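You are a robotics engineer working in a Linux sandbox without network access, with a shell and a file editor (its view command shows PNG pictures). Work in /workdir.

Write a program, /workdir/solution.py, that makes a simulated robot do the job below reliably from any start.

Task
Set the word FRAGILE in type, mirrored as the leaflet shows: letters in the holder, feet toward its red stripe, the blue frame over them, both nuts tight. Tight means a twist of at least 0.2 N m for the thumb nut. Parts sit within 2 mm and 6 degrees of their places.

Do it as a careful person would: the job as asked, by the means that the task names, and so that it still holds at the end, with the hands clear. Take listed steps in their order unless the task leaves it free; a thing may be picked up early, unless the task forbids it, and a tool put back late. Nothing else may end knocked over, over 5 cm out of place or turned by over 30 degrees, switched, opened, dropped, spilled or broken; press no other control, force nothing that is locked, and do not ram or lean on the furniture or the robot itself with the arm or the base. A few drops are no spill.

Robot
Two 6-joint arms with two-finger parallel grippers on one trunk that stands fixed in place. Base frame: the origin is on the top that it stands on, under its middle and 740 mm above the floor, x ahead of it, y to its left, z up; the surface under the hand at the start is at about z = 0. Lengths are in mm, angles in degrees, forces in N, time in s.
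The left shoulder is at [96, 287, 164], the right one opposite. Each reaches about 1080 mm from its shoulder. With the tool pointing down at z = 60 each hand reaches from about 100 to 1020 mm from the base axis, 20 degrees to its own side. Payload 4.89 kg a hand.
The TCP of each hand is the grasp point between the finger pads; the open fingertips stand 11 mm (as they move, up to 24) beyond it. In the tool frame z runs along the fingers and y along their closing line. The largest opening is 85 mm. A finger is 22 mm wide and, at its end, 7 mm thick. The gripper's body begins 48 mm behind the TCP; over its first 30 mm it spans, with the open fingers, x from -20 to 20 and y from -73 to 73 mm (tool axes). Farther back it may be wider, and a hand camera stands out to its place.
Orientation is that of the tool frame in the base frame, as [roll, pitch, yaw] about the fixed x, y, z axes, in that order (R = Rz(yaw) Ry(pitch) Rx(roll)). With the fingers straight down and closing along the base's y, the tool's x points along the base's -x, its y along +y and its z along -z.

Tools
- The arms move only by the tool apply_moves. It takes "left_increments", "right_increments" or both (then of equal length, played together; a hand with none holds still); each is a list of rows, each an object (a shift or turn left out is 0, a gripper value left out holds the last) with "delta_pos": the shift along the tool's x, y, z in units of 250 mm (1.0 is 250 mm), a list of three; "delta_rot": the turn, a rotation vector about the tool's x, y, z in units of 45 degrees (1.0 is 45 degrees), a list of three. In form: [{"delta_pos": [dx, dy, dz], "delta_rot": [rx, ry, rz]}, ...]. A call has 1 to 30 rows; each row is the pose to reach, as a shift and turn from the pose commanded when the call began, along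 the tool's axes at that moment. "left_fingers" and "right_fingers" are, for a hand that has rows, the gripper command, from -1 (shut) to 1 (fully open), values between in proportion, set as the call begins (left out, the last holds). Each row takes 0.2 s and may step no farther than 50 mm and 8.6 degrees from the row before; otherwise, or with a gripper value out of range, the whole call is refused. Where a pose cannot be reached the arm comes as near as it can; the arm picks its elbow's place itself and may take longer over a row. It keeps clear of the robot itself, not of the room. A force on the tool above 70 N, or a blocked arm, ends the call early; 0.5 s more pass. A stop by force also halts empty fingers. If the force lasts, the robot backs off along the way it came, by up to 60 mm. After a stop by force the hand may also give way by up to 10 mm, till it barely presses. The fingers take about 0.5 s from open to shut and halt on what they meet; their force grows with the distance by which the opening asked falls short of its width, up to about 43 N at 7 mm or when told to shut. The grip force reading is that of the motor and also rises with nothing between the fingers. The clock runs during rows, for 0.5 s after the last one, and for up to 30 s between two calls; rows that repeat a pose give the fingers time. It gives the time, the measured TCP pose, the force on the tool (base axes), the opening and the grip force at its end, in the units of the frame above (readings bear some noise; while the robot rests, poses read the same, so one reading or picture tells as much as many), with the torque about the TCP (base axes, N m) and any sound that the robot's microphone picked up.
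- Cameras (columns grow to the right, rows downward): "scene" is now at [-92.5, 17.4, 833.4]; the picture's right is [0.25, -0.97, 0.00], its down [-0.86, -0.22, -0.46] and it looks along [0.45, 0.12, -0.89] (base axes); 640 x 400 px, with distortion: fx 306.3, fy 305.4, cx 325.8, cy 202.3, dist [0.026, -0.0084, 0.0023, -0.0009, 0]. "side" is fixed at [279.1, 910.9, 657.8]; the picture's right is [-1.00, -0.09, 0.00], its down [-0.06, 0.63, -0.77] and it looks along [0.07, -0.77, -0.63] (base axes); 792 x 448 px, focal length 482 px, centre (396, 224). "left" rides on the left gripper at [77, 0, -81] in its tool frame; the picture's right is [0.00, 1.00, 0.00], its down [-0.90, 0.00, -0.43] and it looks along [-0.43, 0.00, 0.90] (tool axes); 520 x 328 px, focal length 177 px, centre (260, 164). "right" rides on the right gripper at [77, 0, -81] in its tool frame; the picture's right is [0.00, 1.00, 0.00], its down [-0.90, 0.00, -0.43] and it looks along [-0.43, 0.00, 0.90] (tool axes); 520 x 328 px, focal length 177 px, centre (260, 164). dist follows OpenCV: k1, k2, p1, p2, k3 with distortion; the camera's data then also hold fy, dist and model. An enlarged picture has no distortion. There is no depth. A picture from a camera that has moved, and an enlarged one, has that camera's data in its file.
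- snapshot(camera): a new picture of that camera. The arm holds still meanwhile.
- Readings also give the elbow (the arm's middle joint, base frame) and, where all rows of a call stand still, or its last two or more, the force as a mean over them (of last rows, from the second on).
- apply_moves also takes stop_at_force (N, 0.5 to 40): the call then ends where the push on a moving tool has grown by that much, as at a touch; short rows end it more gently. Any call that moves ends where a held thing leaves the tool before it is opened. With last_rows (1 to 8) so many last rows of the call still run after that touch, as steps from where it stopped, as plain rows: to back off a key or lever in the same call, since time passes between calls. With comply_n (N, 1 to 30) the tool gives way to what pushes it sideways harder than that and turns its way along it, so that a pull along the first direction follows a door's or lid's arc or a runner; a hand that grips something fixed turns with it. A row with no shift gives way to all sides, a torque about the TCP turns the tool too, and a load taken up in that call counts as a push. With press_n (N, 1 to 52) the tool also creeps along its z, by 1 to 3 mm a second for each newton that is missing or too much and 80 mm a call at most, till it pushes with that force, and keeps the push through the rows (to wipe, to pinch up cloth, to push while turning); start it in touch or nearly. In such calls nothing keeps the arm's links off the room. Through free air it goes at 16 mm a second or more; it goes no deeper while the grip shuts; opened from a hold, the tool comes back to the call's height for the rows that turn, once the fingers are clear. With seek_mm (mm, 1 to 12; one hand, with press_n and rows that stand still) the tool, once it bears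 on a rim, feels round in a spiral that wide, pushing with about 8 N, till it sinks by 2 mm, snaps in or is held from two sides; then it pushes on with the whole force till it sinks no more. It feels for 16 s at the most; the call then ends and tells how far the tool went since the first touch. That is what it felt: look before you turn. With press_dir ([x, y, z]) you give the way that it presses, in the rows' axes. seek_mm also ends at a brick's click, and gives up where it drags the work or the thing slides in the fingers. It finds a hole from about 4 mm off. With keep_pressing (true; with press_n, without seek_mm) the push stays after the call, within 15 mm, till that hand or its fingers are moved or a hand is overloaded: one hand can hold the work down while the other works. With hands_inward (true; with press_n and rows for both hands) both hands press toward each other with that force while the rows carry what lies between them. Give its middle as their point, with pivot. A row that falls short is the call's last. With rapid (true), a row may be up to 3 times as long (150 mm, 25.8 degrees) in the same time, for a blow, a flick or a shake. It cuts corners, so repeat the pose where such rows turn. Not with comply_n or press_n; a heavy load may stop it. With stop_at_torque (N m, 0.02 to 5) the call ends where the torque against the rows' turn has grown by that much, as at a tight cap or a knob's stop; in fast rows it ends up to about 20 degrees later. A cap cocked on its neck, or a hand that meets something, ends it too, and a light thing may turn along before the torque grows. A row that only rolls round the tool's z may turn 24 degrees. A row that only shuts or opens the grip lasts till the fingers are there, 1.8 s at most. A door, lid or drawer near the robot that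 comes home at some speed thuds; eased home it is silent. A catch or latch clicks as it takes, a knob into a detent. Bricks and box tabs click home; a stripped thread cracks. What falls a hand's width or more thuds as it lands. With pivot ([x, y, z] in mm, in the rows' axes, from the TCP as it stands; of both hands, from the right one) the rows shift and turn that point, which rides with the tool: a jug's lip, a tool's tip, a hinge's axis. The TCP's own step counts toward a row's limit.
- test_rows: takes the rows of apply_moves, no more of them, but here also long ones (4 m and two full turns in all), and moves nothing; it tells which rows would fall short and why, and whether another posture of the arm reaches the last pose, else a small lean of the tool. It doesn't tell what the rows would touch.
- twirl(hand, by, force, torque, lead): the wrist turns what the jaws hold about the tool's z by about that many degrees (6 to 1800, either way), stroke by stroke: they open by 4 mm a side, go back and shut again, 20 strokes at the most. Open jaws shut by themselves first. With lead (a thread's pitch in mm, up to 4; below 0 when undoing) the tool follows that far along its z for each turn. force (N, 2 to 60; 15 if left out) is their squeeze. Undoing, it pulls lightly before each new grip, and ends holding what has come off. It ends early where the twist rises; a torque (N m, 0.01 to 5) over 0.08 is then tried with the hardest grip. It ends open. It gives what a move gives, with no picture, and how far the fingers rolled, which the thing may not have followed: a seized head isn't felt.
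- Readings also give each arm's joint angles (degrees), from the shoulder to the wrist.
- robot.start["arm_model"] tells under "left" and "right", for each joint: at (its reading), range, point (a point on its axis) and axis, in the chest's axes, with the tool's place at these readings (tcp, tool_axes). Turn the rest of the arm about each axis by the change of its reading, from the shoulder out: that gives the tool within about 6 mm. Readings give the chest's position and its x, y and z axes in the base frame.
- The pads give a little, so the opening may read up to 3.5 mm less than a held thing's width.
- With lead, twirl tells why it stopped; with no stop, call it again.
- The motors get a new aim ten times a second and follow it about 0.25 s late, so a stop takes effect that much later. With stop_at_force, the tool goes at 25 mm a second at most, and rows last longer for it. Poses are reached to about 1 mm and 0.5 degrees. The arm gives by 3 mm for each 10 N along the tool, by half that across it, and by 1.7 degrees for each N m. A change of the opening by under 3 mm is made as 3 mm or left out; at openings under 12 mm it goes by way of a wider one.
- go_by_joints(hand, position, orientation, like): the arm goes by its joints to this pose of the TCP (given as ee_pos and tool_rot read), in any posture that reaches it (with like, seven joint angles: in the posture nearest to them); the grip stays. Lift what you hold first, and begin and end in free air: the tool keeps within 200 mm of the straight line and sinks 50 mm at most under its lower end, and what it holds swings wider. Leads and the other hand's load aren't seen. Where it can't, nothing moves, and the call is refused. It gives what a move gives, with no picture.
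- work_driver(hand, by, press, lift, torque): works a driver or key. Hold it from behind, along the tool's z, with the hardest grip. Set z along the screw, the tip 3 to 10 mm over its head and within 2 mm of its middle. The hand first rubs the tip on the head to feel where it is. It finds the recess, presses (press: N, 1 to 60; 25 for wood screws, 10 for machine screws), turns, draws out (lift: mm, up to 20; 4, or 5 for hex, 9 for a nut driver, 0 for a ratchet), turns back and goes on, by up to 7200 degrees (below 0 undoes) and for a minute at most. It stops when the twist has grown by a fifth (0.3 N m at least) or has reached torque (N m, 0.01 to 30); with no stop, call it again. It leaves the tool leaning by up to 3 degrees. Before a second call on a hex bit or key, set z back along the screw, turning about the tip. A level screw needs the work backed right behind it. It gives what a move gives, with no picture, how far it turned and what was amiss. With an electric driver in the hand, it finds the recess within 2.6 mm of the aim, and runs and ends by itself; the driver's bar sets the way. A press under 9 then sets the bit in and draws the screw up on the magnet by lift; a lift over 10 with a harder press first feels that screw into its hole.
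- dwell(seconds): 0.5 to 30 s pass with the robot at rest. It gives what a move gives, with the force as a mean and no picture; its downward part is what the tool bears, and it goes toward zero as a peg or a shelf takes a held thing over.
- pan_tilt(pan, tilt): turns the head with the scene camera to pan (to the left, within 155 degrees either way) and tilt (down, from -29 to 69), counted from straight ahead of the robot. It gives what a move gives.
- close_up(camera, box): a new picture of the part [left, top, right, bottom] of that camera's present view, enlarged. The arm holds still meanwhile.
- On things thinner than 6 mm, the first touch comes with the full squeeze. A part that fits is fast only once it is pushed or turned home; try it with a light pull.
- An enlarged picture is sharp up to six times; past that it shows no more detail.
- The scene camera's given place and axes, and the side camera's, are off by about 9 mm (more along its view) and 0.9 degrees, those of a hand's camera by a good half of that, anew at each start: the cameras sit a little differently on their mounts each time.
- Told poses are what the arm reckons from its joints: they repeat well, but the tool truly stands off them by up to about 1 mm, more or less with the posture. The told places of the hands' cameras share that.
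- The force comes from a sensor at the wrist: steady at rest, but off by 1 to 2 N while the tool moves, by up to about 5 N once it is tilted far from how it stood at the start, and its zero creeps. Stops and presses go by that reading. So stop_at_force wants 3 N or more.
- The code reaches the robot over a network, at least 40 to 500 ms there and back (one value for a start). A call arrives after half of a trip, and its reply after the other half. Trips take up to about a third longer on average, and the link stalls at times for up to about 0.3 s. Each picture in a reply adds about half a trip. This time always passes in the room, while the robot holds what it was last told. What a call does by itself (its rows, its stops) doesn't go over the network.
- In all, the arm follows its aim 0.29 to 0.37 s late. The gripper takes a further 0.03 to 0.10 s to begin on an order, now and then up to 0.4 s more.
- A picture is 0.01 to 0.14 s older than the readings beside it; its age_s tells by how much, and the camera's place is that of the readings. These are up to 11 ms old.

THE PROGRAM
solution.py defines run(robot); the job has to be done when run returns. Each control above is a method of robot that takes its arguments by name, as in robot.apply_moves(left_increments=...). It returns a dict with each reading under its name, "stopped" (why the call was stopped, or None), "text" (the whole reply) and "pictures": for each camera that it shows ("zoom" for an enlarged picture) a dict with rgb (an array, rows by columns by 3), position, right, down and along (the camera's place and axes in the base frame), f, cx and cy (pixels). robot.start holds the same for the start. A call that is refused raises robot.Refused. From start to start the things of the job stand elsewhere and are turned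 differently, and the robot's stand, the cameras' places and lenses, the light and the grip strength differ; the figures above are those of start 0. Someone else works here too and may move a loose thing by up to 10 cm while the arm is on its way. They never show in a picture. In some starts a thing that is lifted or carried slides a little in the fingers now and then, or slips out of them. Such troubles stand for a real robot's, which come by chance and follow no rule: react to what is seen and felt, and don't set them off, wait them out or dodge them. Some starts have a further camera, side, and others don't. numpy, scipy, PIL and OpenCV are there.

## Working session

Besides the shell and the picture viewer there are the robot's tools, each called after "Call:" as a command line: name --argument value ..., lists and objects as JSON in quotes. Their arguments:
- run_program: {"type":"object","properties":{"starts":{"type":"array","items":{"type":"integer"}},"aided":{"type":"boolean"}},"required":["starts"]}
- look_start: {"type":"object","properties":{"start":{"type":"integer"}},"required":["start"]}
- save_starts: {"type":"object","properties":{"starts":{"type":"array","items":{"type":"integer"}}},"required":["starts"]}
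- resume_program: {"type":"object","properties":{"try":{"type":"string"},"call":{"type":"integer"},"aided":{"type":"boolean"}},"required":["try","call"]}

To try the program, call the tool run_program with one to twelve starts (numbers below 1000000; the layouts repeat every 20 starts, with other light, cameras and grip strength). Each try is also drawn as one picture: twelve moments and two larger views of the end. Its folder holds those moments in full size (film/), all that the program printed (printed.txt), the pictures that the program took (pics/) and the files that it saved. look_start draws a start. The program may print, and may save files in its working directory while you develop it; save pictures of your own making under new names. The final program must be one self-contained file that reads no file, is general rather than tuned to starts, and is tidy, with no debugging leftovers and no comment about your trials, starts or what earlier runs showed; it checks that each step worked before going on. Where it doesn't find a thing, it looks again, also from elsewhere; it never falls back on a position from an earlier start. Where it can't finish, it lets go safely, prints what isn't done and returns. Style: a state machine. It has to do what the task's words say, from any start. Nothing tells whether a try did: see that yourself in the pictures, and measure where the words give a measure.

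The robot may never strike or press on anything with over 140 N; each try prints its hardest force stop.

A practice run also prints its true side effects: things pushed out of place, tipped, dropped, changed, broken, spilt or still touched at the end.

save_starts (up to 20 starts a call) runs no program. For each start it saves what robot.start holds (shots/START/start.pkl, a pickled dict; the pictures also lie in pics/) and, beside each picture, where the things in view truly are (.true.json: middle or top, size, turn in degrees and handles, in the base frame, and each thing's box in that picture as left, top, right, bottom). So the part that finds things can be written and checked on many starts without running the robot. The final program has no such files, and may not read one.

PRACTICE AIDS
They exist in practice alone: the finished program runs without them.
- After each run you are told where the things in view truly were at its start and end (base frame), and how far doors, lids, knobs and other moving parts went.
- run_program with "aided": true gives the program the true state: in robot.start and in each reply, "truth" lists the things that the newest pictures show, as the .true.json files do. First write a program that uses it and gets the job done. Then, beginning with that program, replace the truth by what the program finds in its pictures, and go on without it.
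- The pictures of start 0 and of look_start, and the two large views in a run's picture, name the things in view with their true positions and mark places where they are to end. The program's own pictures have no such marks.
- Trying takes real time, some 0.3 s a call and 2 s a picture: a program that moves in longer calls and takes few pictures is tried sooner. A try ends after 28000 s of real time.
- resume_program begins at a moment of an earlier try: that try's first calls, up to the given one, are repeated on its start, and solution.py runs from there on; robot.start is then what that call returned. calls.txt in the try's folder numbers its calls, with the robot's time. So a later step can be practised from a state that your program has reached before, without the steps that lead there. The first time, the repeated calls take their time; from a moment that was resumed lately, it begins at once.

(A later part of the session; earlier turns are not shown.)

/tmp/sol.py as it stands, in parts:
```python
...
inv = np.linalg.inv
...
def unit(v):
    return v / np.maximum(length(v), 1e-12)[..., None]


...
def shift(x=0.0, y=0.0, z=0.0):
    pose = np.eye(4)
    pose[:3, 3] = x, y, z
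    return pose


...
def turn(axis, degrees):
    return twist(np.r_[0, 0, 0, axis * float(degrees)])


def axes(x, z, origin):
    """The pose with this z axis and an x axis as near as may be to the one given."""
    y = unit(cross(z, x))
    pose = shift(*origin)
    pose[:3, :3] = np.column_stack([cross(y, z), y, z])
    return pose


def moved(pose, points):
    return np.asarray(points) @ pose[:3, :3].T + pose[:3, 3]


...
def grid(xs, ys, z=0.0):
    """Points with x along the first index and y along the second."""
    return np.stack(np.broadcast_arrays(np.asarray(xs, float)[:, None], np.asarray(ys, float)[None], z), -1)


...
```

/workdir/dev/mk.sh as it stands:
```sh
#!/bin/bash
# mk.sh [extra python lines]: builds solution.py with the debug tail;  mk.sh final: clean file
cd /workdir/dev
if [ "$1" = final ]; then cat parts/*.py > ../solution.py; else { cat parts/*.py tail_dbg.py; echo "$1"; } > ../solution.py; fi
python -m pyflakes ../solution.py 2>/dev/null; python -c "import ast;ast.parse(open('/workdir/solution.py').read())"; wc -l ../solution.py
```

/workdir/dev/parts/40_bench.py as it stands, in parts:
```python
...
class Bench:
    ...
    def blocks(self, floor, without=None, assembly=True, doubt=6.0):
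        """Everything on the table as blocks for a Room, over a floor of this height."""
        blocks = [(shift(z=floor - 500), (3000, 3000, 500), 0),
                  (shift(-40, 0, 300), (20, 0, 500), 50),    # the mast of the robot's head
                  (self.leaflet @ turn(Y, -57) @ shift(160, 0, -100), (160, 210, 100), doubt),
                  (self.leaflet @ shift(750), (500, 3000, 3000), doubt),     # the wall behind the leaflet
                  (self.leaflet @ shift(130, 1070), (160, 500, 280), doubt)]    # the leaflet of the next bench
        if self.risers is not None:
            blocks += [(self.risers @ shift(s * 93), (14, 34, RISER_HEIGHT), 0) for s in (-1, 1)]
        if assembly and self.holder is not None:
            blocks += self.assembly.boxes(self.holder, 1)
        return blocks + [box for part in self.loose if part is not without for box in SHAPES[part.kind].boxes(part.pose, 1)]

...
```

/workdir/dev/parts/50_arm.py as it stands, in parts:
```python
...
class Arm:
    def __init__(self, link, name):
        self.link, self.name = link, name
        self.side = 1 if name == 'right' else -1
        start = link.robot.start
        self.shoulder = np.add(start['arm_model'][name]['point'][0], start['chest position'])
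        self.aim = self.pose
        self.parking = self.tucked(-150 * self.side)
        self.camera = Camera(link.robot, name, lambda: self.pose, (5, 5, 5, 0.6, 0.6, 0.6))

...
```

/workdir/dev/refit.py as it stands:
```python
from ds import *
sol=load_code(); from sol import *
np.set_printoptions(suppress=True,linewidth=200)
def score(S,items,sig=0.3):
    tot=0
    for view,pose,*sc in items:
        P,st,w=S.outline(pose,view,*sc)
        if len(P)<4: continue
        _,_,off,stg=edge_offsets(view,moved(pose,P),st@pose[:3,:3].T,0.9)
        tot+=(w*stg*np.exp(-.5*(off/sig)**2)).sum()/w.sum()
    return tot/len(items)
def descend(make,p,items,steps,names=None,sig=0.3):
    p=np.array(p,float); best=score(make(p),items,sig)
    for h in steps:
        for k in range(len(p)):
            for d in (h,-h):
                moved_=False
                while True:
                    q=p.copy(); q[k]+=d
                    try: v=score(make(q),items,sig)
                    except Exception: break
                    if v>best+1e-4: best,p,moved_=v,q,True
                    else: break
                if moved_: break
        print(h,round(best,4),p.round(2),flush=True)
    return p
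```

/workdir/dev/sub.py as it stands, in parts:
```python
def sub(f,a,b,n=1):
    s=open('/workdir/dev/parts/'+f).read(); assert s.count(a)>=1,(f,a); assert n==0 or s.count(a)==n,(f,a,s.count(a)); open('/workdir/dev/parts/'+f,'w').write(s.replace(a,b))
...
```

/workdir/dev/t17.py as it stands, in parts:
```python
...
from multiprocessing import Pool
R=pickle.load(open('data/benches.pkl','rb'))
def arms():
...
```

View /tmp/v/a.png

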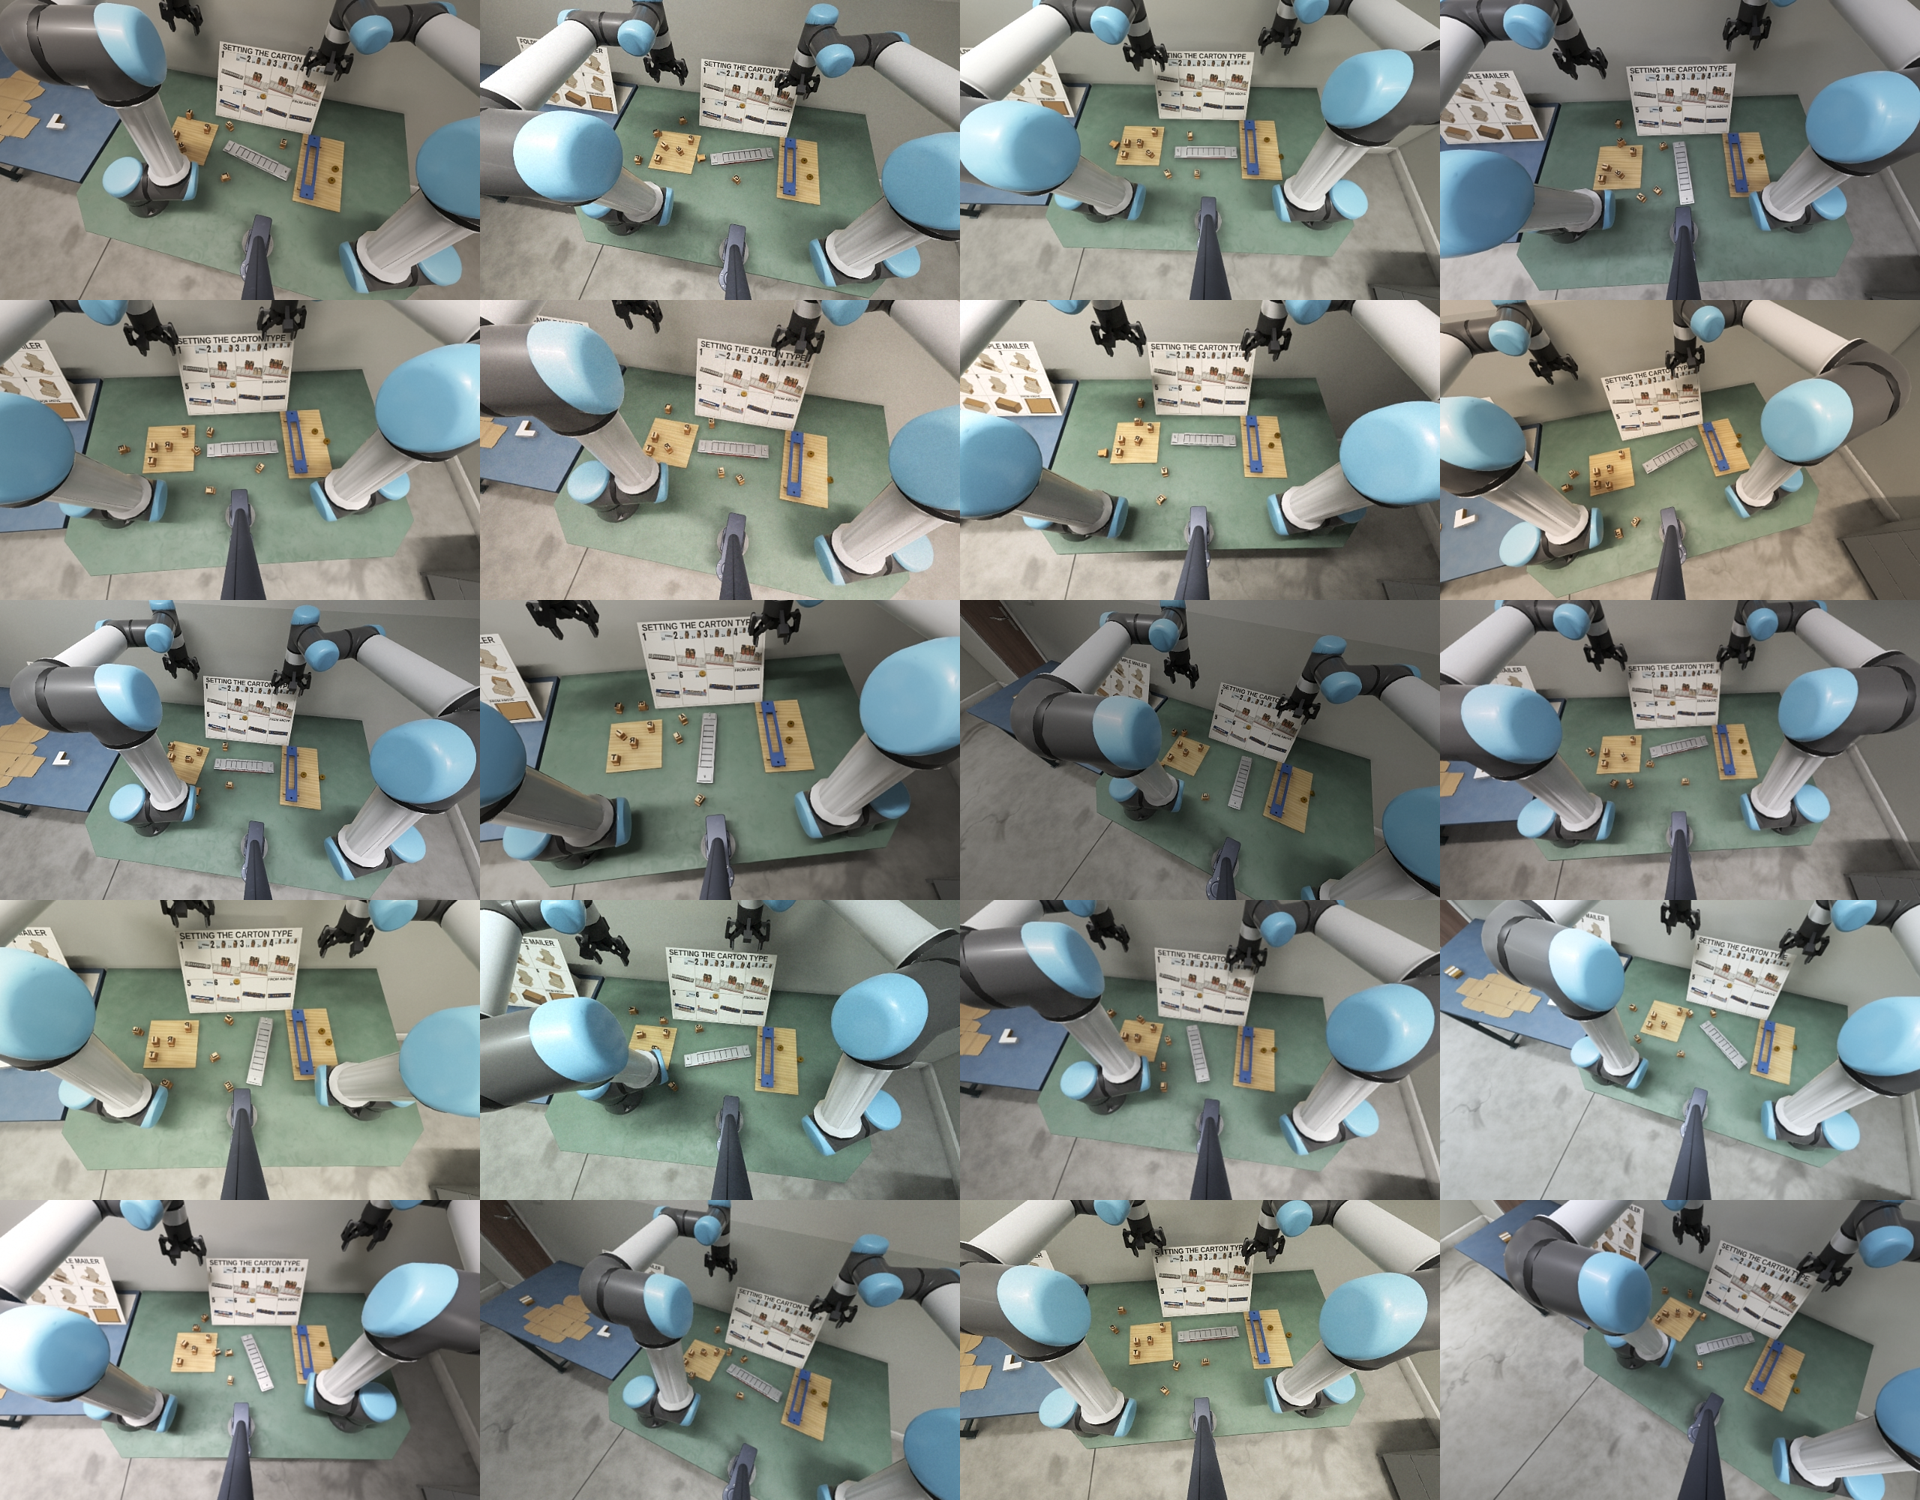

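```bash
cd /workdir/dev; cat > t26.py <<'EOF'
from refit import *
import json
from PIL import Image
R=pickle.load(open('data/benches.pkl','rb'))
out=[]
for s in range(20):
    if 100+s not in R: continue
    L=R[100+s]['leaflet']
    c=json.load(open(f'/workdir/shots/{s}/pics/000_scene.json'))
    im=np.array(Image.open(f'/workdir/shots/{s}/pics/000_scene.png').convert('RGB'))
    P=axes(np.array(c['right']),unit(np.array(c['along'])),c['position'])
    pts=moved(L@turn(Y,-57),grid(np.arange(400,-80,-3),np.arange(1100,-260,-3)))
    loc=moved(inv(P),pts).reshape(-1,3)
    K=np.array([[c['f'],0,c['cx']],[0,c.get('fy',c['f']),c['cy']],[0,0,1]])
    px=cv2.projectPoints(loc,np.zeros(3),np.zeros(3),K,np.array(c.get('dist',[0]*5),float))[0].reshape(*pts.shape[:2],2).astype(np.float32)
    o=cv2.remap(im,px,None,cv2.INTER_LINEAR)
    cv2.line(o,(int((1100-570)/3),0),(int((1100-570)/3),200),(255,0,0),1); cv2.line(o,(0,133),(460,133),(255,0,0),1)
    cv2.putText(o,str(s),(5,15),0,0.5,(255,255,0)); out.append(o)
while len(out)%4: out.append(out[0]*0)
Image.fromarray(np.vstack([np.hstack(out[i:i+4]) for i in range(0,len(out),4)])).save('/tmp/v/a.png')
EOF
rm -f /tmp/v/a.png; python t26.py
```

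```text
(no output)
```

View /tmp/v/a.png

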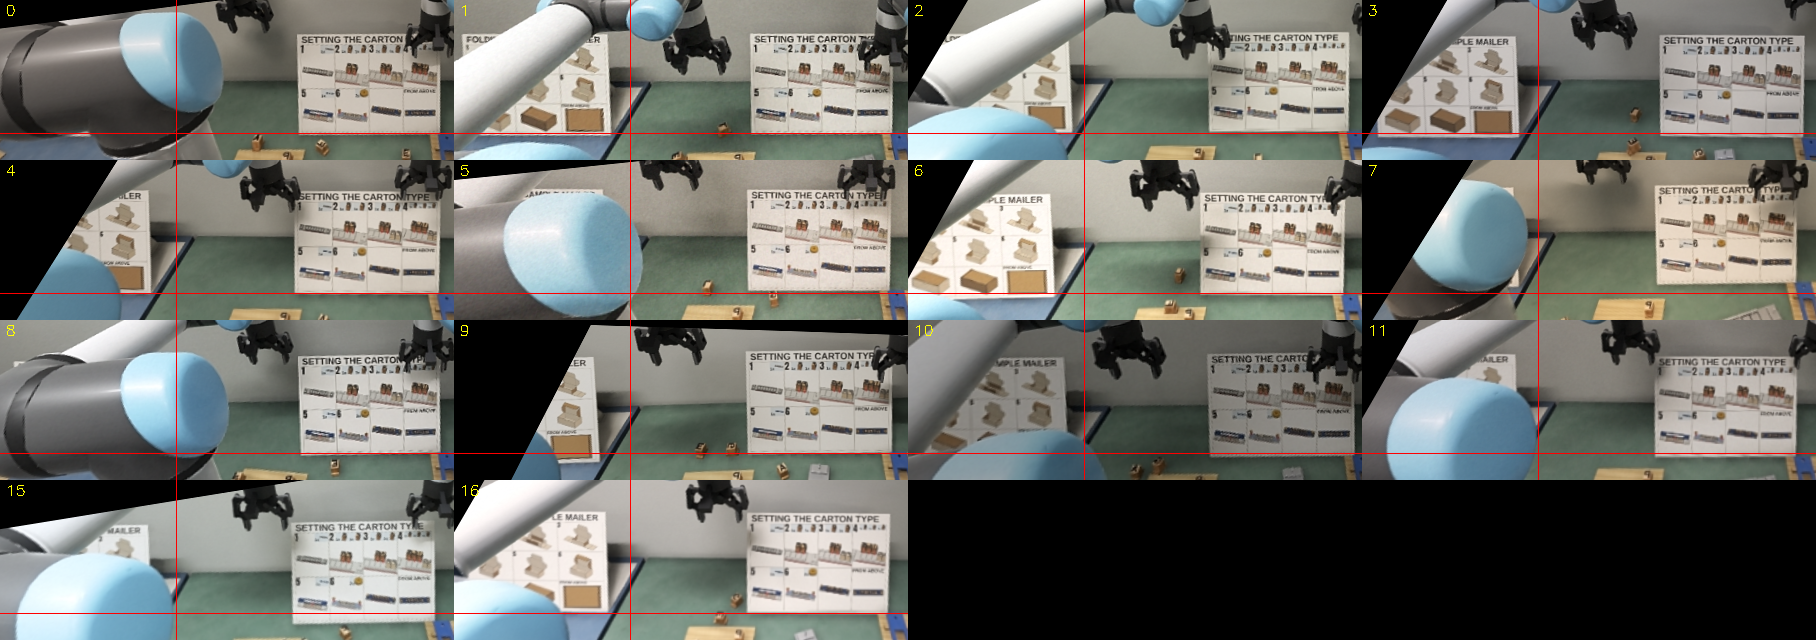

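```bash
cd /workdir/dev; python - <<'EOF'
from sub import *
sub('parts/40_bench.py',"""        blocks = [(shift(z=floor - 500), (3000, 3000, 500), 0),
                  (shift(-40, 0, 300), (20, 0, 500), 50),    # the mast of the robot's head
                  (self.leaflet @ turn(Y, -57) @ shift(160, 0, -100), (160, 210, 100), doubt),
                  (self.leaflet @ shift(750), (500, 3000, 3000), doubt),     # the wall behind the leaflet
                  (self.leaflet @ shift(130, 1070), (160, 500, 280), doubt)]    # the leaflet of the next bench
""","""        slope = self.leaflet @ turn(Y, -57) @ shift(160, 0, -100)
        blocks = [(shift(z=floor - 500), (3000, 3000, 500), 0),
                  (shift(-40, 0, 300), (20, 0, 500), 50),                    # the mast of the robot's head
                  (slope, (160, 210, 100), doubt),                           # the leaflet
                  (slope @ shift(y=860), (160, 250, 100), doubt + 15),       # that of the next bench
                  (self.leaflet @ shift(750), (500, 3000, 3000), doubt)]     # the wall behind them
""")
EOF
cat sub.py; export OMP_NUM_THREADS=1; cat refit.py | head -8; ./mk.sh; python t17.py
```

```text
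def sub(f,a,b,n=1):
    s=open('/workdir/dev/parts/'+f).read(); assert s.count(a)>=1,(f,a); assert n==0 or s.count(a)==n,(f,a,s.count(a)); open('/workdir/dev/parts/'+f,'w').write(s.replace(a,b))
def between(f,a,b,new):
    s=open('/workdir/dev/parts/'+f).read(); i=s.index(a); j=s.index(b,i) if b else len(s); open('/workdir/dev/parts/'+f,'w').write(s[:i]+new+s[j:])
from ds import *
sol=load_code(); from sol import *
np.set_printoptions(suppress=True,linewidth=200)
def score(S,items,sig=0.3):
    tot=0
    for view,pose,*sc in items:
        P,st,w=S.outline(pose,view,*sc)
        if len(P)<4: continue
1929 ../solution.py
101 Gl(1,36,6,0s) Il(2,8,8,0s) Ll(2,14,14,0s) El(2,13,13,0s) Rl(2,5,20,0s) Fl[stage lean 15>15 tilt>0 w21 at [520. 400.]](12,12,6,1s) Fl(2,13,11,0s) Al[stage lean 25>60 tilt>0 w25 at [240. 200.]](17,5,16,0s) Al(3,8,7,0s) framel(3,15,10,0s) nutl(1,7,4,0s) nutl(2,5,10,0s)
108 Er(1,39,3,0s) Lr(2,13,13,0s) Rr(2,12,12,0s) Gr(2,9,33,0s) Fl(4,28,24,0s) Il(3,10,8,0s) Ar[stage lean 30>60 tilt>0 w25 at [180. 220.]](19,X,17,0s) Ar(2,8,21,0s) framer(2,13,13,0s) nutr(1,7,5,0s) nutr(2,6,12,0s)
110 Er(2,39,22,0s) Rr(3,13,13,0s) Il(4,32,13,0s) Gl(2,10,33,0s) Al(2,12,13,0s) Ll[stage lean 33>15 tilt>90 w25 at [289. 204.]](24,9,8,1s) Fl[stage lean 30>30 tilt>0 w21 at [220. 340.]](14,10,5,1s) Fr(3,42,8,0s) Lr[stage lean 30>60 tilt>0 w25 at [240. 260.]](17,10,15,0s) Lr(2,8,33,0s) framer(2,5,5,0s) nutr(2,7,7,0s) nutr(4,12,14,0s)
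115 Rr(1,40,6,0s) Ir(2,8,9,0s) Fr(2,15,15,0s) Gr(2,18,18,0s) Lr(2,12,12,0s) Er(2,13,13,0s) Al(4,26,16,0s) framel(2,8,8,0s) nutl(1,6,5,0s) nutr(7,28,16,0s)
100 El(1,39,3,0s) Fl(1,10,10,0s) Ll(2,6,6,0s) Gl(2,14,12,0s) Al(2,9,26,0s) Rr(3,44,7,0s) Il(5,29,9,0s) framel(2,11,11,0s) nutl(1,7,5,0s) nutl(2,4,10,0s)
102 Er(1,39,3,0s) Fr(1,5,6,0s) Rr(2,9,8,0s) Lr(2,4,25,0s) Ir(2,7,8,0s) Gr(2,8,17,0s) NONE ['A']
103 Gr(1,37,4,0s) Fr(2,7,7,0s) Ir(2,8,8,0s) Ar(2,6,6,0s) Rr(2,18,18,0s) Er(3,7,19,0s) Ll(4,39,10,0s) framel(2,6,6,0s) nutl(2,7,8,0s) nutl(2,9,8,0s)
104 Ar(1,37,4,0s) Ir(2,9,8,0s) Rr(2,6,8,0s) Fr(2,6,19,0s) Gr(2,6,19,0s) Ll(3,37,11,0s) Er(6,X,15,0s) framer(3,12,12,0s) nutr(3,8,5,0s) nutl(3,42,11,0s)
105 Gr(1,40,4,0s) Er(1,5,5,0s) Rr(2,6,7,0s) Ir(2,9,7,0s) Fr(2,3,26,0s) Ar(3,35,12,0s) Ll(4,34,23,0s) framel(3,13,13,0s) nutl(1,7,4,0s) nutl[stage lean 4>30 tilt>0 w25 at [ 140. -300.]](12,7,5,0s) nutl(3,5,12,0s)
106 Ar(1,40,5,0s) Ir(2,8,9,0s) Fr(2,13,13,0s) Rr(2,5,22,0s) Er(2,19,8,0s) Lr(4,12,25,0s) Gl[stage lean 45>45 tilt>0 w25 at [380. 400.]](19,24,15,0s) Gl(2,6,10,0s) framel(2,12,12,0s) nutl(1,7,4,0s) nutl(2,5,10,0s)
107 Ar(2,40,7,0s) Ir(2,8,9,0s) Fr(2,X,8,0s) Rr(2,5,22,0s) Er(3,14,14,0s) Lr(3,13,13,0s) Gl(5,44,32,0s) framel(3,15,10,0s) nutl(2,8,6,0s) nutr(5,27,11,0s)
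109 Fr(1,38,8,0s) Ir(2,8,8,0s) Lr(2,17,17,0s) Rr(2,13,13,0s) Gr(2,8,23,0s) Ar(2,7,17,0s) El(4,38,13,0s) framel(2,6,6,0s) nutl(2,8,7,0s) nutl(2,7,8,0s)
111 Gl(1,35,9,0s) Il(2,8,7,0s) Al(2,9,10,0s) Fl(2,14,14,0s) Rl(2,8,22,0s) Ll(3,8,6,0s) Er(3,40,19,0s) framer(3,11,14,0s) nutr(1,7,5,0s) nutr(2,6,10,0s)
116 Fr(1,37,3,0s) Ir(2,7,8,0s) Er(2,8,9,0s) Lr(2,8,16,0s) Rr(3,15,15,0s) Ar(3,4,25,0s) Gr[stage lean 15>15 tilt>0 w21 at [520. 240.]](12,8,2,0s) Gr(2,13,9,0s) framer(2,6,6,0s) nutr(2,9,8,0s) nutr(5,14,16,0s)Traceback (most recent call last):
  File "<stdin>", line 2, in <module>
  File "/workdir/dev/sub.py", line 2, in sub
    s=open('/workdir/dev/parts/'+f).read(); assert s.count(a)>=1,(f,a); assert n==0 or s.count(a)==n,(f,a,s.count(a)); open('/workdir/dev/parts/'+f,'w').write(s.replace(a,b))
      ~~~~^^^^^^^^^^^^^^^^^^^^^^^^^
FileNotFoundError: [Errno 2] No such file or directory: '/workdir/dev/parts/parts/40_bench.py'
```

```bash
cd /workdir/dev; python - <<'EOF'
from sub import *
sub('40_bench.py',"""        blocks = [(shift(z=floor - 500), (3000, 3000, 500), 0),
                  (shift(-40, 0, 300), (20, 0, 500), 50),    # the mast of the robot's head
                  (self.leaflet @ turn(Y, -57) @ shift(160, 0, -100), (160, 210, 100), doubt),
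                  (self.leaflet @ shift(750), (500, 3000, 3000), doubt),     # the wall behind the leaflet
                  (self.leaflet @ shift(130, 1070), (160, 500, 280), doubt)]    # the leaflet of the next bench
""","""        slope = self.leaflet @ turn(Y, -57) @ shift(160, 0, -100)
        blocks = [(shift(z=floor - 500), (3000, 3000, 500), 0),
                  (shift(-40, 0, 300), (20, 0, 500), 50),                    # the mast of the robot's head
                  (slope, (160, 210, 100), doubt),                           # the leaflet
                  (slope @ shift(y=860), (160, 250, 100), doubt + 15),       # that of the next bench
                  (self.leaflet @ shift(750), (500, 3000, 3000), doubt)]     # the wall behind them
""")
EOF
export OMP_NUM_THREADS=1; ./mk.sh; python t17.py 102 108
```

```text
1930 ../solution.py
102 Er(1,39,3,0s) Fr(1,5,6,0s) Rr(2,9,8,0s) Lr(2,4,25,0s) Ir(2,7,8,0s) Gr(2,8,17,0s) Al[stage lean 45>45 tilt>0 w25 at [480. 400.]](19,25,21,0s) Al(2,6,10,0s) framel(2,13,13,0s) nutl(1,7,4,0s) nutl[stage lean 11>30 tilt>0 w25 at [ 140. -300.]](13,6,7,0s) nutl(3,7,11,0s)
108 Er(1,39,3,0s) Lr(2,13,13,0s) Rr(2,12,12,0s) Gr(2,9,33,0s) Fl(4,28,24,0s) Il(3,10,8,0s) Ar[stage lean 30>60 tilt>0 w25 at [180. 220.]](19,X,17,0s) Ar(2,8,21,0s) framer(2,13,13,0s) nutr(1,7,5,0s) nutr(2,6,12,0s)
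```

Call:
run_program --starts '[160,163,164,169]' --aided true

```text
start 160: the program ran to its end; ended at 1291 s after 546 calls; force stops 0; side effects: none; picture: runs/019_start160/film.png
truly, at the start (base frame, mm): type holder middle [304.0, 74.0, 20.0], turned 76.0 degrees; letter g type middle [347.0, 538.0, 18.0], turned -1.0 degrees; letter e type middle [400.0, -16.0, 18.0], turned 86.0 degrees; letter i type middle [328.0, 423.0, 24.0], turned -85.0 degrees; letter r type middle [279.0, 375.0, 24.0], turned 126.0 degrees; letter f type middle [428.0, 220.0, 18.0], turned 146.0 degrees; letter l type middle [199.0, 170.0, 18.0], turned 34.0 degrees; letter a type middle [441.0, 406.0, 21.0], turned -91.0 degrees; clamp frame middle [328.0, -135.0, 22.0], turned 0.0 degrees; thumb nut middle [288.0, -220.0, 13.0], turned 90.0 degrees; thumb nut middle [339.0, -230.0, 13.0], turned 9.0 degrees; type leaflet middle [573.0, 90.0, 133.0], turned -90.0 degrees; clamp board middle [328.0, -175.0, 9.0], turned -90.0 degrees; letter p type middle [388.0, 307.0, 24.0], turned -88.0 degrees; type board middle [328.0, 365.0, 3.0], turned -90.0 degrees; letter t type middle [268.0, 423.0, 24.0], turned -93.0 degrees
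truly, at the end (base frame, mm): type holder middle [300.0, 75.0, 20.0], turned 77.0 degrees; letter g type middle [300.0, 74.0, 32.0], turned 77.0 degrees; letter e type middle [283.0, 5.0, 32.0], turned 77.0 degrees; letter i type middle [294.0, 51.0, 32.0], turned -104.0 degrees; letter r type middle [311.0, 121.0, 32.0], turned 77.0 degrees; letter f type middle [317.0, 145.0, 32.0], turned 76.0 degrees; letter l type middle [289.0, 28.0, 32.0], turned 77.0 degrees; letter a type middle [306.0, 98.0, 32.0], turned 77.0 degrees; clamp frame middle [300.0, 75.0, 27.0], turned 76.0 degrees; thumb nut middle [272.0, -45.0, 38.0], turned 81.0 degrees; thumb nut middle [329.0, 194.0, 38.0], turned 6.0 degrees
238 retry A
389 INSPECT: the nut isn't where it was seen
650 TIGHTEN: the second nut isn't tight: the twist at the wrist rose to the torque asked for
731 TIGHTEN: the second nut isn't tight: the twist at the wrist rose to the torque asked for
813 TIGHTEN: the second nut isn't tight: the twist at the wrist rose to the torque asked for
1102 TIGHTEN: the first nut isn't tight: the twist at the wrist rose to the torque asked for
1180 TIGHTEN: the first nut isn't tight: the twist at the wrist rose to the torque asked for
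1291 FRAGILE is set, framed and clamped.

start 163: the program ran to its end; ended at 1201 s after 562 calls; force stops 0; side effects: none; picture: runs/019_start163/film.png
truly, at the start (base frame, mm): type holder middle [243.0, -5.0, 20.0], turned 5.0 degrees; letter g type middle [362.0, 77.0, 18.0], turned 21.0 degrees; letter e type middle [387.0, 263.0, 22.0], turned -135.0 degrees; letter i type middle [268.0, 313.0, 24.0], turned -17.0 degrees; letter r type middle [236.0, 256.0, 24.0], turned 142.0 degrees; letter f type middle [161.0, 99.0, 18.0], turned -42.0 degrees; letter l type middle [493.0, 286.0, 18.0], turned 75.0 degrees; letter a type middle [136.0, 162.0, 18.0], turned -38.0 degrees; clamp frame middle [275.0, -235.0, 22.0], turned -1.0 degrees; thumb nut middle [277.0, -294.0, 13.0], turned -120.0 degrees; thumb nut middle [292.0, -345.0, 13.0], turned 131.0 degrees; type leaflet middle [523.0, -13.0, 133.0], turned -91.0 degrees; letter p type middle [338.0, 207.0, 24.0], turned -88.0 degrees; type board middle [278.0, 265.0, 3.0], turned -90.0 degrees; clamp board middle [274.0, -275.0, 9.0], turned -91.0 degrees
truly, at the end (base frame, mm): type holder middle [243.0, -2.0, 20.0], turned 5.0 degrees; letter g type middle [243.0, -3.0, 32.0], turned 5.0 degrees; letter e type middle [171.0, -9.0, 32.0], turned 5.0 degrees; letter i type middle [219.0, -4.0, 32.0], turned 5.0 degrees; letter r type middle [291.0, 2.0, 32.0], turned 5.0 degrees; letter f type middle [315.0, 4.0, 32.0], turned 6.0 degrees; letter l type middle [195.0, -6.0, 32.0], turned 5.0 degrees; letter a type middle [267.0, 0.0, 32.0], turned 5.0 degrees; clamp frame middle [242.0, -2.0, 27.0], turned 5.0 degrees; thumb nut middle [365.0, 9.0, 38.0], turned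 -111.0 degrees; thumb nut middle [120.0, -14.0, 38.0], turned 107.0 degrees
232 CARRY: the right arm stopped: stopped in row 4 (right hand): the held thing left the tool; the commanded pose is now the measured one
369 CARRY: the right arm stopped: stopped in row 13 (right hand): the held thing left the tool; the commanded pose is now the measured one
819 TIGHTEN: the first nut isn't tight: the twist at the wrist rose to the torque asked for
1090 TIGHTEN: the second nut isn't tight: the twist at the wrist rose to the torque asked for
1201 FRAGILE is set, framed and clamped.

start 164: the program ran to its end; ended at 1226 s after 502 calls; force stops 0; side effects: none; picture: runs/019_start164/film.png
truly, at the start (base frame, mm): type holder middle [259.0, -21.0, 20.0], turned -89.0 degrees; letter g type middle [257.0, 159.0, 22.0], turned 132.0 degrees; letter e type middle [275.0, 439.0, 18.0], turned 19.0 degrees; letter i type middle [278.0, 323.0, 24.0], turned -85.0 degrees; letter r type middle [278.0, 265.0, 24.0], turned -92.0 degrees; letter f type middle [173.0, -83.0, 18.0], turned 50.0 degrees; letter l type middle [95.0, 105.0, 18.0], turned -7.0 degrees; letter a type middle [336.0, 106.0, 18.0], turned -110.0 degrees; clamp frame middle [278.0, -235.0, 22.0], turned 0.0 degrees; thumb nut middle [271.0, -359.0, 13.0], turned -23.0 degrees; thumb nut middle [318.0, -320.0, 13.0], turned 90.0 degrees; type leaflet middle [523.0, -10.0, 133.0], turned -90.0 degrees; letter p type middle [338.0, 207.0, 24.0], turned -88.0 degrees; type board middle [278.0, 265.0, 3.0], turned -90.0 degrees; letter t type middle [218.0, 323.0, 24.0], turned -93.0 degrees; clamp board middle [278.0, -275.0, 9.0], turned -90.0 degrees
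truly, at the end (base frame, mm): type holder middle [257.0, -21.0, 20.0], turned -89.0 degrees; letter g type middle [257.0, -21.0, 32.0], turned -89.0 degrees; letter e type middle [256.0, 51.0, 32.0], turned -89.0 degrees; letter i type middle [256.0, 3.0, 32.0], turned -89.0 degrees; letter r type middle [258.0, -69.0, 32.0], turned -89.0 degrees; letter f type middle [258.0, -93.0, 32.0], turned -89.0 degrees; letter l type middle [256.0, 27.0, 32.0], turned -89.0 degrees; letter a type middle [257.0, -45.0, 32.0], turned -89.0 degrees; clamp frame middle [256.0, -21.0, 27.0], turned 91.0 degrees; thumb nut middle [259.0, -144.0, 38.0], turned -60.0 degrees; thumb nut middle [255.0, 102.0, 38.0], turned 133.0 degrees
611 TIGHTEN: the first nut isn't tight: the twist at the wrist rose to the torque asked for
688 INSPECT: the nut isn't where it was seen
785 retry first nut
792 retry first nut
797 retry first nut
802 INSERT: the first nut stops 13 mm above its place
1103 TIGHTEN: the second nut isn't tight: the twist at the wrist rose to the torque asked for
1226 FRAGILE is set, framed and clamped.

start 169: the program ran to its end; ended at 3130 s after 2134 calls; force stops 0; side effects: none; picture: runs/019_start169/film.png
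truly, at the start (base frame, mm): type holder middle [341.0, 6.0, 20.0], turned 172.0 degrees; letter g type middle [539.0, 242.0, 18.0], turned 4.0 degrees; letter e type middle [541.0, 331.0, 18.0], turned 80.0 degrees; letter i type middle [416.0, 314.0, 24.0], turned 139.0 degrees; letter r type middle [378.0, 265.0, 24.0], turned -92.0 degrees; letter f type middle [147.0, 46.0, 18.0], turned -131.0 degrees; letter l type middle [385.0, 111.0, 18.0], turned -65.0 degrees; letter a type middle [463.0, 89.0, 18.0], turned -61.0 degrees; clamp frame middle [369.0, -233.0, 22.0], turned -2.0 degrees; thumb nut middle [332.0, -288.0, 13.0], turned -98.0 degrees; thumb nut middle [399.0, -309.0, 13.0], turned -95.0 degrees; letter p type middle [438.0, 207.0, 24.0], turned -88.0 degrees; type leaflet middle [621.0, -16.0, 133.0], turned -92.0 degrees; type board middle [378.0, 265.0, 3.0], turned -90.0 degrees; letter t type middle [318.0, 323.0, 24.0], turned -93.0 degrees; clamp board middle [367.0, -273.0, 9.0], turned -92.0 degrees
truly, at the end (base frame, mm): type holder middle [342.0, 7.0, 20.0], turned 172.0 degrees; letter g type middle [342.0, 7.0, 32.0], turned 173.0 degrees; letter e type middle [412.0, -3.0, 32.0], turned 172.0 degrees; letter i type middle [365.0, 4.0, 32.0], turned 172.0 degrees; letter r type middle [294.0, 14.0, 32.0], turned 172.0 degrees; letter f type middle [270.0, 17.0, 32.0], turned 172.0 degrees; letter l type middle [389.0, 0.0, 32.0], turned 172.0 degrees; letter a type middle [317.0, 10.0, 32.0], turned 172.0 degrees; clamp frame middle [341.0, 8.0, 27.0], turned -8.0 degrees; thumb nut middle [463.0, -10.0, 38.0], turned -84.0 degrees; thumb nut middle [399.0, -309.0, 13.0], turned -95.0 degrees
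63 INSPECT: the F isn't where it was seen
586 TIGHTEN: the second nut isn't tight: the twist at the wrist rose to the torque asked for
794 SEARCH: no part that can be taken was found for: frame
956 SEARCH: no part that can be taken was found for: I
1116 SEARCH: no part that can be taken was found for: frame
1189 INSPECT: the letter isn't where it was seen
1346 SEARCH: no part that can be taken was found for: frame
1492 INSPECT: the letter isn't where it was seen
1651 SEARCH: no part that can be taken was found for: frame
1816 SEARCH: no part that can be taken was found for: frame
1980 SEARCH: no part that can be taken was found for: frame
2146 SEARCH: no part that can be taken was found for: frame
2316 SEARCH: no part that can be taken was found for: frame
2464 SEARCH: no part that can be taken was found for: frame
2626 SEARCH: no part that can be taken was found for: frame
2792 SEARCH: no part that can be taken was found for: R
2964 SEARCH: no part that can be taken was found for: R
3116 Giving up. Not done: R, I, frame, first nut.
```

```bash
cd /workdir/dev; cat lg.sh; cat rv.py; ./lg.sh 019_start160 380 820 | cut -c1-230
```

```text
#!/bin/bash
# lg.sh run from to : compact log
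f=$(ls -d /workdir/runs/*$1 | tail -1)/log.txt
grep -v 'recognise.*None' $f | awk -v a=$2 -v b=$3 '$1>=a && $1<=b' | grep -v -e 'call apply_moves.*as much as was asked' -e "${4:-zzzz}" | sed 's/; the commanded.*//; s/ \[0\.[0-9]s\]//; s/,//g; s/  */ /g' | cut -c1-165
# views of a logged run
from refit import *
import sys
class C: pass
def rundir(r): return sorted(glob.glob(f'/workdir/runs/*{r}'))[-1]
def rview(r,n):
    d=pickle.load(open(f'{rundir(r)}/v{n:03d}.pkl','rb')); c=C(); c.mount,c.error,c.name=d['mount'],d['error'],d['name']; c.spread=[5,5,5,.6,.6,.6]
    d['rgb']=cv2.imdecode(d['rgb'],1); v=d['view']=View(d['rgb'],d['told'],d['focal'],d['centre'],c); v.d=d; v.n=n
    if d['opening'] is not None: v.screens=[(finger_screen(d['opening']),v.tool)]
    return v
def rbench(r,n):
    """bench at the last state entered before view n"""
    S=[s for s in pickle.load(open(f'{rundir(r)}/states.pkl','rb')) if s[1]<n][-1]; b=S[2]; B=Bench()
    B.holder,B.leaflet,B.risers,B.bare=b['holder'],b['leaflet'],b['risers'],b['bare']; B.loose=[Sighting(k,p,1,1) for k,p in b['loose']]
    B.boards=([s[2].get('boards') for s in pickle.load(open(f'{rundir(r)}/states.pkl','rb')) if s[1]<n and s[2].get('boards') is not None] or [np.zeros((1,3))])[-1]
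    for l,p in b['fitted'].items(): B.record(l,p)
    B.grip,B.label,B.state=S[3],S[4],S[0]
    return B
def P(T): return np.r_[T[:3, 3].round(1), round(np.degrees(np.arctan2(T[1, 0], T[0, 0])), 1), round(angle(T[:3, 2], Z), 1)].tolist()
def pic(v,items=(),k=1,text=''):
    im=draw(sol,v.d,items,k); cv2.putText(im,f'v{v.n} {text}',(3,15),0,.55,(255,255,255),2); return im
if __name__=='__main__':
    mont([pic(rview(sys.argv[1],int(n))) for n in sys.argv[2:]],3,'/tmp/v/a.png')
 381.3 feel False to [302.8 71.8 46.7 -104.0 179.6] at [303.0 72.4 48.0 -104.0 179.2] F [ 0.5 -2.6 8.5]
 383.5 set_fingers 59.1 -> 59.1
 385.1 CHECK frame
 385.1 see_holder v62 [303.8 75.3 -0.1 76.3 0.2] sh 0.66
 385.1 seated frame [62] [0.3 -0.1 21.6 -0.2 0.6] sh 0.79
 385.1 CHOOSE frame
 385.1 best nut right second nut cost 1.4 w 25.1 grasp [338.5 -229.5 33.2 -154.1 180.0] goal [274.7 -44.2 31.0 46.3 0.0]
 385.1 INSPECT 
 389.1 travel right [337.9 -228.6 88.4 -60.0 180.0] True
 389.1 ## INSPECT: the nut isn't where it was seen
 389.1 RECOVER 
 392.1 set_fingers 40.1 -> 40.5
 395.3 feel False to [338.2 -228.4 143.8 -59.8 179.8] at [338.3 -228.3 144.1 -59.8 179.9] F [ 0.5 0.2 -0.9]
 395.3 SURVEY 
 397.2 set_fingers 85.0 -> 85.3
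 411.3 set_fingers 85.0 -> 85.3
 411.3 TAKE_STOCK 
 433.1 travel left [293.8 76.5 118.3 165.0 180.0] True
 441.8 travel left [314.3 73.2 119.1 0.0 180.0] True
 441.8 holder_views [80 81] [303.5 73.6 0.0 76.2 0.0] [4.6s]
 441.8 seated frame [80 81] [0.4 0.3 22.7 -0.4 0.4] sh 0.77
 441.8 seated E [80 81] [-71.6 -0.1 13.5 0.2 0.3] sh 0.74
 441.8 seated L [80 81] [-47.9 -0.1 13.5 -0.4 0.5] sh 0.74
 441.8 seated I [80 81] [-24.3 0.3 13.8 -0.4 0.1] sh 0.76
 441.8 seated G [80 81] [-0.4 0.1 13.5 0.2 0.4] sh 0.79
 441.8 seated A [80 81] [24.3 -0.3 13.5 0.1 0.3] sh 0.79
 441.8 seated R [80 81] [48.0 -0.4 13.7 0.3 0.6] sh 0.71
 441.8 seated F [80 81] [72.1 -0.3 13.8 0.3 0.3] sh 0.74
 441.8 recognise v73 [ 334. -228. 3.] -> nut [339.9 -231.6 0.1 9.9 0.0] sh 0.87 ev 59
 441.8 recognise v73 [ 283. -219. 3.] -> nut [285.9 -219.9 6.1 0.4 0.0] sh 0.80 ev 54
 441.8 recognise v69 [380. 301. 3.] -> P [388.2 306.4 5.9 -88.5 0.1] sh 0.77 ev 139
 441.8 recognise v66 [261. 416. 3.] -> T [269.3 423.4 6.0 -93.1 0.1] sh 0.76 ev 133
 441.8 CHOOSE 
 441.8 best nut left second nut cost 1.4 w 25.1 grasp [285.9 -219.9 33.2 -14.6 180.0] goal [274.2 -45.9 31.0 16.2 0.0]
 441.8 INSPECT 
 456.4 travel left [285.8 -220.8 88.4 75.0 180.0] True
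 456.4 recognise v82 [ 286. -220. 3.] -> nut [287.2 -221.1 6.1 -0.4 0.0] sh 0.90 ev 66
 456.4 APPROACH 
 456.4 best nut left second nut cost 1.3 w 25.1 grasp [287.2 -221.1 33.3 74.6 180.0] goal [274.2 -45.9 31.0 16.2 0.0]
 459.0 travel left [287.2 -221.1 108.3 74.6 180.0] True
 460.7 set_fingers 40.1 -> 40.5
 460.7 refit [82 83] nut [287.2 -221.1 6.1 -0.4 0.0] -> nut [287.2 -220.9 6.1 0.1 0.0] sh 0.88 ev 63
 460.7 best nut left second nut cost 1.3 w 25.1 grasp [287.2 -220.9 33.2 75.1 180.0] goal [274.2 -45.9 31.0 16.2 0.0]
 460.7 set_fingers 40.1 -> 40.5
 460.7 PICK 
 467.1 feel False to [287.2 -220.9 33.2 75.1 180.0] at [287.7 -220.8 32.8 75.3 179.9] F [0.6 0.9 0. ]
 468.8 set_fingers 0 -> 25.1
 468.8 CARRY second nut
 472.9 travel left [274.2 -45.9 95.2 91.2 180.0] True
 472.9 ALIGN second nut
 472.9 see_held v84 [273.7 -46.4 68.4 16.3 0.2] sh 0.97 slid [0.5 0.1 0. ] -0.0d
 472.9 see_holder v84 [303.6 72.4 0.4 76.2 0.0] sh 0.79
 472.9 INSERT second nut
 475.6 feel False to [274.7 -46.6 70.1 91.2 179.8] at [275.2 -46.4 70.3 91.2 179.8] F [0. 0.8 0.2]
 477.6 feel True to [274.7 -46.6 55.6 91.2 179.8] at [274.4 -46.6 63.9 90.9 179.9] F [ 0.9 -0.6 -2.6]
 479.4 set_fingers 36.1 -> 36.5
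 479.4 TIGHTEN second nut
 480.6 feel False to [274.3 -47.1 61.7 91.2 180.0] at [274.5 -47.6 62.3 91.4 179.9] F [-0.1 0.3 0.8]
 545.2 call twirl None 
 546.3 feel False to [273.8 -45.7 61.7 -18.3 180.0] at [274.1 -45.5 61.5 -18.5 179.7] F [ 0.8 -0.3 -0.3]
 609.6 call twirl None 
 610.8 feel False to [272.7 -45.4 61.7 -17.7 180.0] at [272.2 -46.4 61.6 -17.8 179.8] F [-0.3 0.9 -0.7]
 646.4 call twirl the twist at the wrist rose to the torque asked for 
 648.0 set_fingers 39.9 -> 40.0
 649.5 see_holder v85 [302.9 72.9 0.4 76.1 0.1] sh 0.76
 649.5 seated second nut [85] False sh 0.49
 649.5 ## TIGHTEN: the second nut isn't tight: the twist at the wrist rose to the torque asked for
 649.5 RECOVER second nut
 649.5 SURVEY second nut
 663.4 set_fingers 85.0 -> 85.3
 663.4 set_fingers 85.0 -> 85.3
 663.4 TAKE_STOCK second nut
 685.6 travel left [293.2 76.7 118.3 165.0 180.0] True
 694.5 travel left [313.7 73.3 118.7 0.0 180.0] True
 694.5 holder_views [102 103] [302.0 73.7 0.0 75.9 0.0] [5.1s]
 694.5 seated second nut [102 103] [-123.2 0.3 30.4 5.2 0.3] sh 0.75
 694.5 seated frame [102 103] [0.4 0.3 22.7 -0.3 0.3] sh 0.79
 694.5 seated E [102 103] [-71.8 -0.1 13.5 -0.2 0.4] sh 0.75
 694.5 seated L [102 103] [-48.0 -0.0 13.7 -0.2 0.7] sh 0.76
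 694.5 seated I [102 103] [-24.4 0.4 13.6 -0.5 0.4] sh 0.77
 694.5 seated G [102 103] [-0.4 0.0 13.5 0.2 0.4] sh 0.77
 694.5 seated A [102 103] [24.4 -0.3 13.5 0.3 0.4] sh 0.79
 694.5 seated R [102 103] [48.0 -0.3 13.8 0.5 0.7] sh 0.72
 694.5 seated F [102 103] [72.2 -0.2 13.8 0.3 0.3] sh 0.75
 694.5 recognise v95 [ 333. -228. 3.] -> nut [336.8 -230.2 6.0 7.3 0.0] sh 0.83 ev 54
 694.5 recognise v91 [380. 301. 3.] -> P [390.7 308.6 0.1 -88.6 0.0] sh 0.77 ev 140
 694.5 recognise v88 [259. 416. 3.] -> T [267.9 423.2 6.0 -93.3 0.1] sh 0.74 ev 128
 694.5 CHOOSE second nut
 694.5 TIGHTEN second nut
 708.7 travel left [272.1 -45.6 111.7 39.7 180.0] True
 711.1 set_fingers 40 -> 40.8
 711.1 see_holder v104 [301.6 73.2 -0.0 76.2 0.1] sh 0.78
 714.8 feel False to [272.1 -46.2 61.7 39.6 180.0] at [272.5 -46.3 61.7 39.5 179.8] F [0.6 0.4 0.8]
 727.5 call twirl the twist at the wrist rose to the torque asked for 
 729.2 set_fingers 43.2 -> 43.2
 730.8 see_holder v105 [301.4 73.7 0.7 75.9 0.2] sh 0.78
 730.8 seated second nut [105] [-122.8 -0.3 32.8 7.9 0.4] sh 0.88
 730.8 ## TIGHTEN: the second nut isn't tight: the twist at the wrist rose to the torque asked for
 730.8 RECOVER second nut
 730.8 SURVEY second nut
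 747.0 set_fingers 85.0 -> 85.3
 747.0 set_fingers 85.0 -> 85.3
 747.0 TAKE_STOCK second nut
 769.3 travel left [292.0 76.6 118.3 165.0 180.0] True
 778.1 travel left [313.2 73.6 118.7 0.0 180.0] True
 778.1 holder_views [122 123] [302.1 74.1 0.0 75.7 0.0] [4.9s]
 778.1 seated second nut [122 123] [-123.4 0.3 30.6 7.8 0.7] sh 0.79
 778.1 seated frame [122 123] [0.4 0.3 22.7 -0.3 0.3] sh 0.81
 778.1 seated E [122 123] [-72.0 -0.1 13.6 -0.1 0.5] sh 0.76
 778.1 seated L [122 123] [-48.1 0.1 13.7 0.0 1.0] sh 0.76
 778.1 seated I [122 123] [-24.4 0.2 13.8 -0.2 0.3] sh 0.77
 778.1 seated G [122 123] [-0.4 0.0 13.7 -0.0 0.5] sh 0.77
 778.1 seated A [122 123] [24.4 -0.2 13.6 0.3 0.4] sh 0.80
 778.1 seated R [122 123] [48.1 -0.3 13.7 0.4 0.6] sh 0.70
 778.1 seated F [122 123] [72.2 -0.2 13.7 0.0 0.5] sh 0.73
 778.1 recognise v115 [ 334. -228. 3.] -> nut [336.6 -230.0 6.1 6.2 0.0] sh 0.87 ev 59
 778.1 recognise v111 [380. 303. 3.] -> P [391.5 309.0 0.1 -88.7 0.0] sh 0.76 ev 137
 778.1 recognise v108 [261. 416. 3.] -> T [268.9 423.9 6.0 -93.3 0.1] sh 0.77 ev 136
 778.1 CHOOSE second nut
 778.1 TIGHTEN second nut
 790.5 travel left [271.7 -45.1 111.7 39.7 180.0] True
 792.5 set_fingers 40 -> 40.0
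 792.5 see_holder v124 [301.2 73.5 -0.0 76.0 0.1] sh 0.78
 796.0 feel False to [271.5 -45.8 61.7 39.5 180.0] at [272.0 -45.8 61.7 39.5 179.8] F [0. 0.3 0.6]
 809.9 call twirl the twist at the wrist rose to the torque asked for 
 811.7 set_fingers 43.2 -> 43.2
 813.2 see_holder v125 [301.0 73.9 0.5 75.8 0.2] sh 0.78
 813.2 seated second nut [125] [-122.9 -0.3 32.9 5.3 0.7] sh 0.89
 813.2 ## TIGHTEN: the second nut isn't tight: the twist at the wrist rose to the torque asked for
 813.2 RECOVER second nut
 813.2 SURVEY second nut
```

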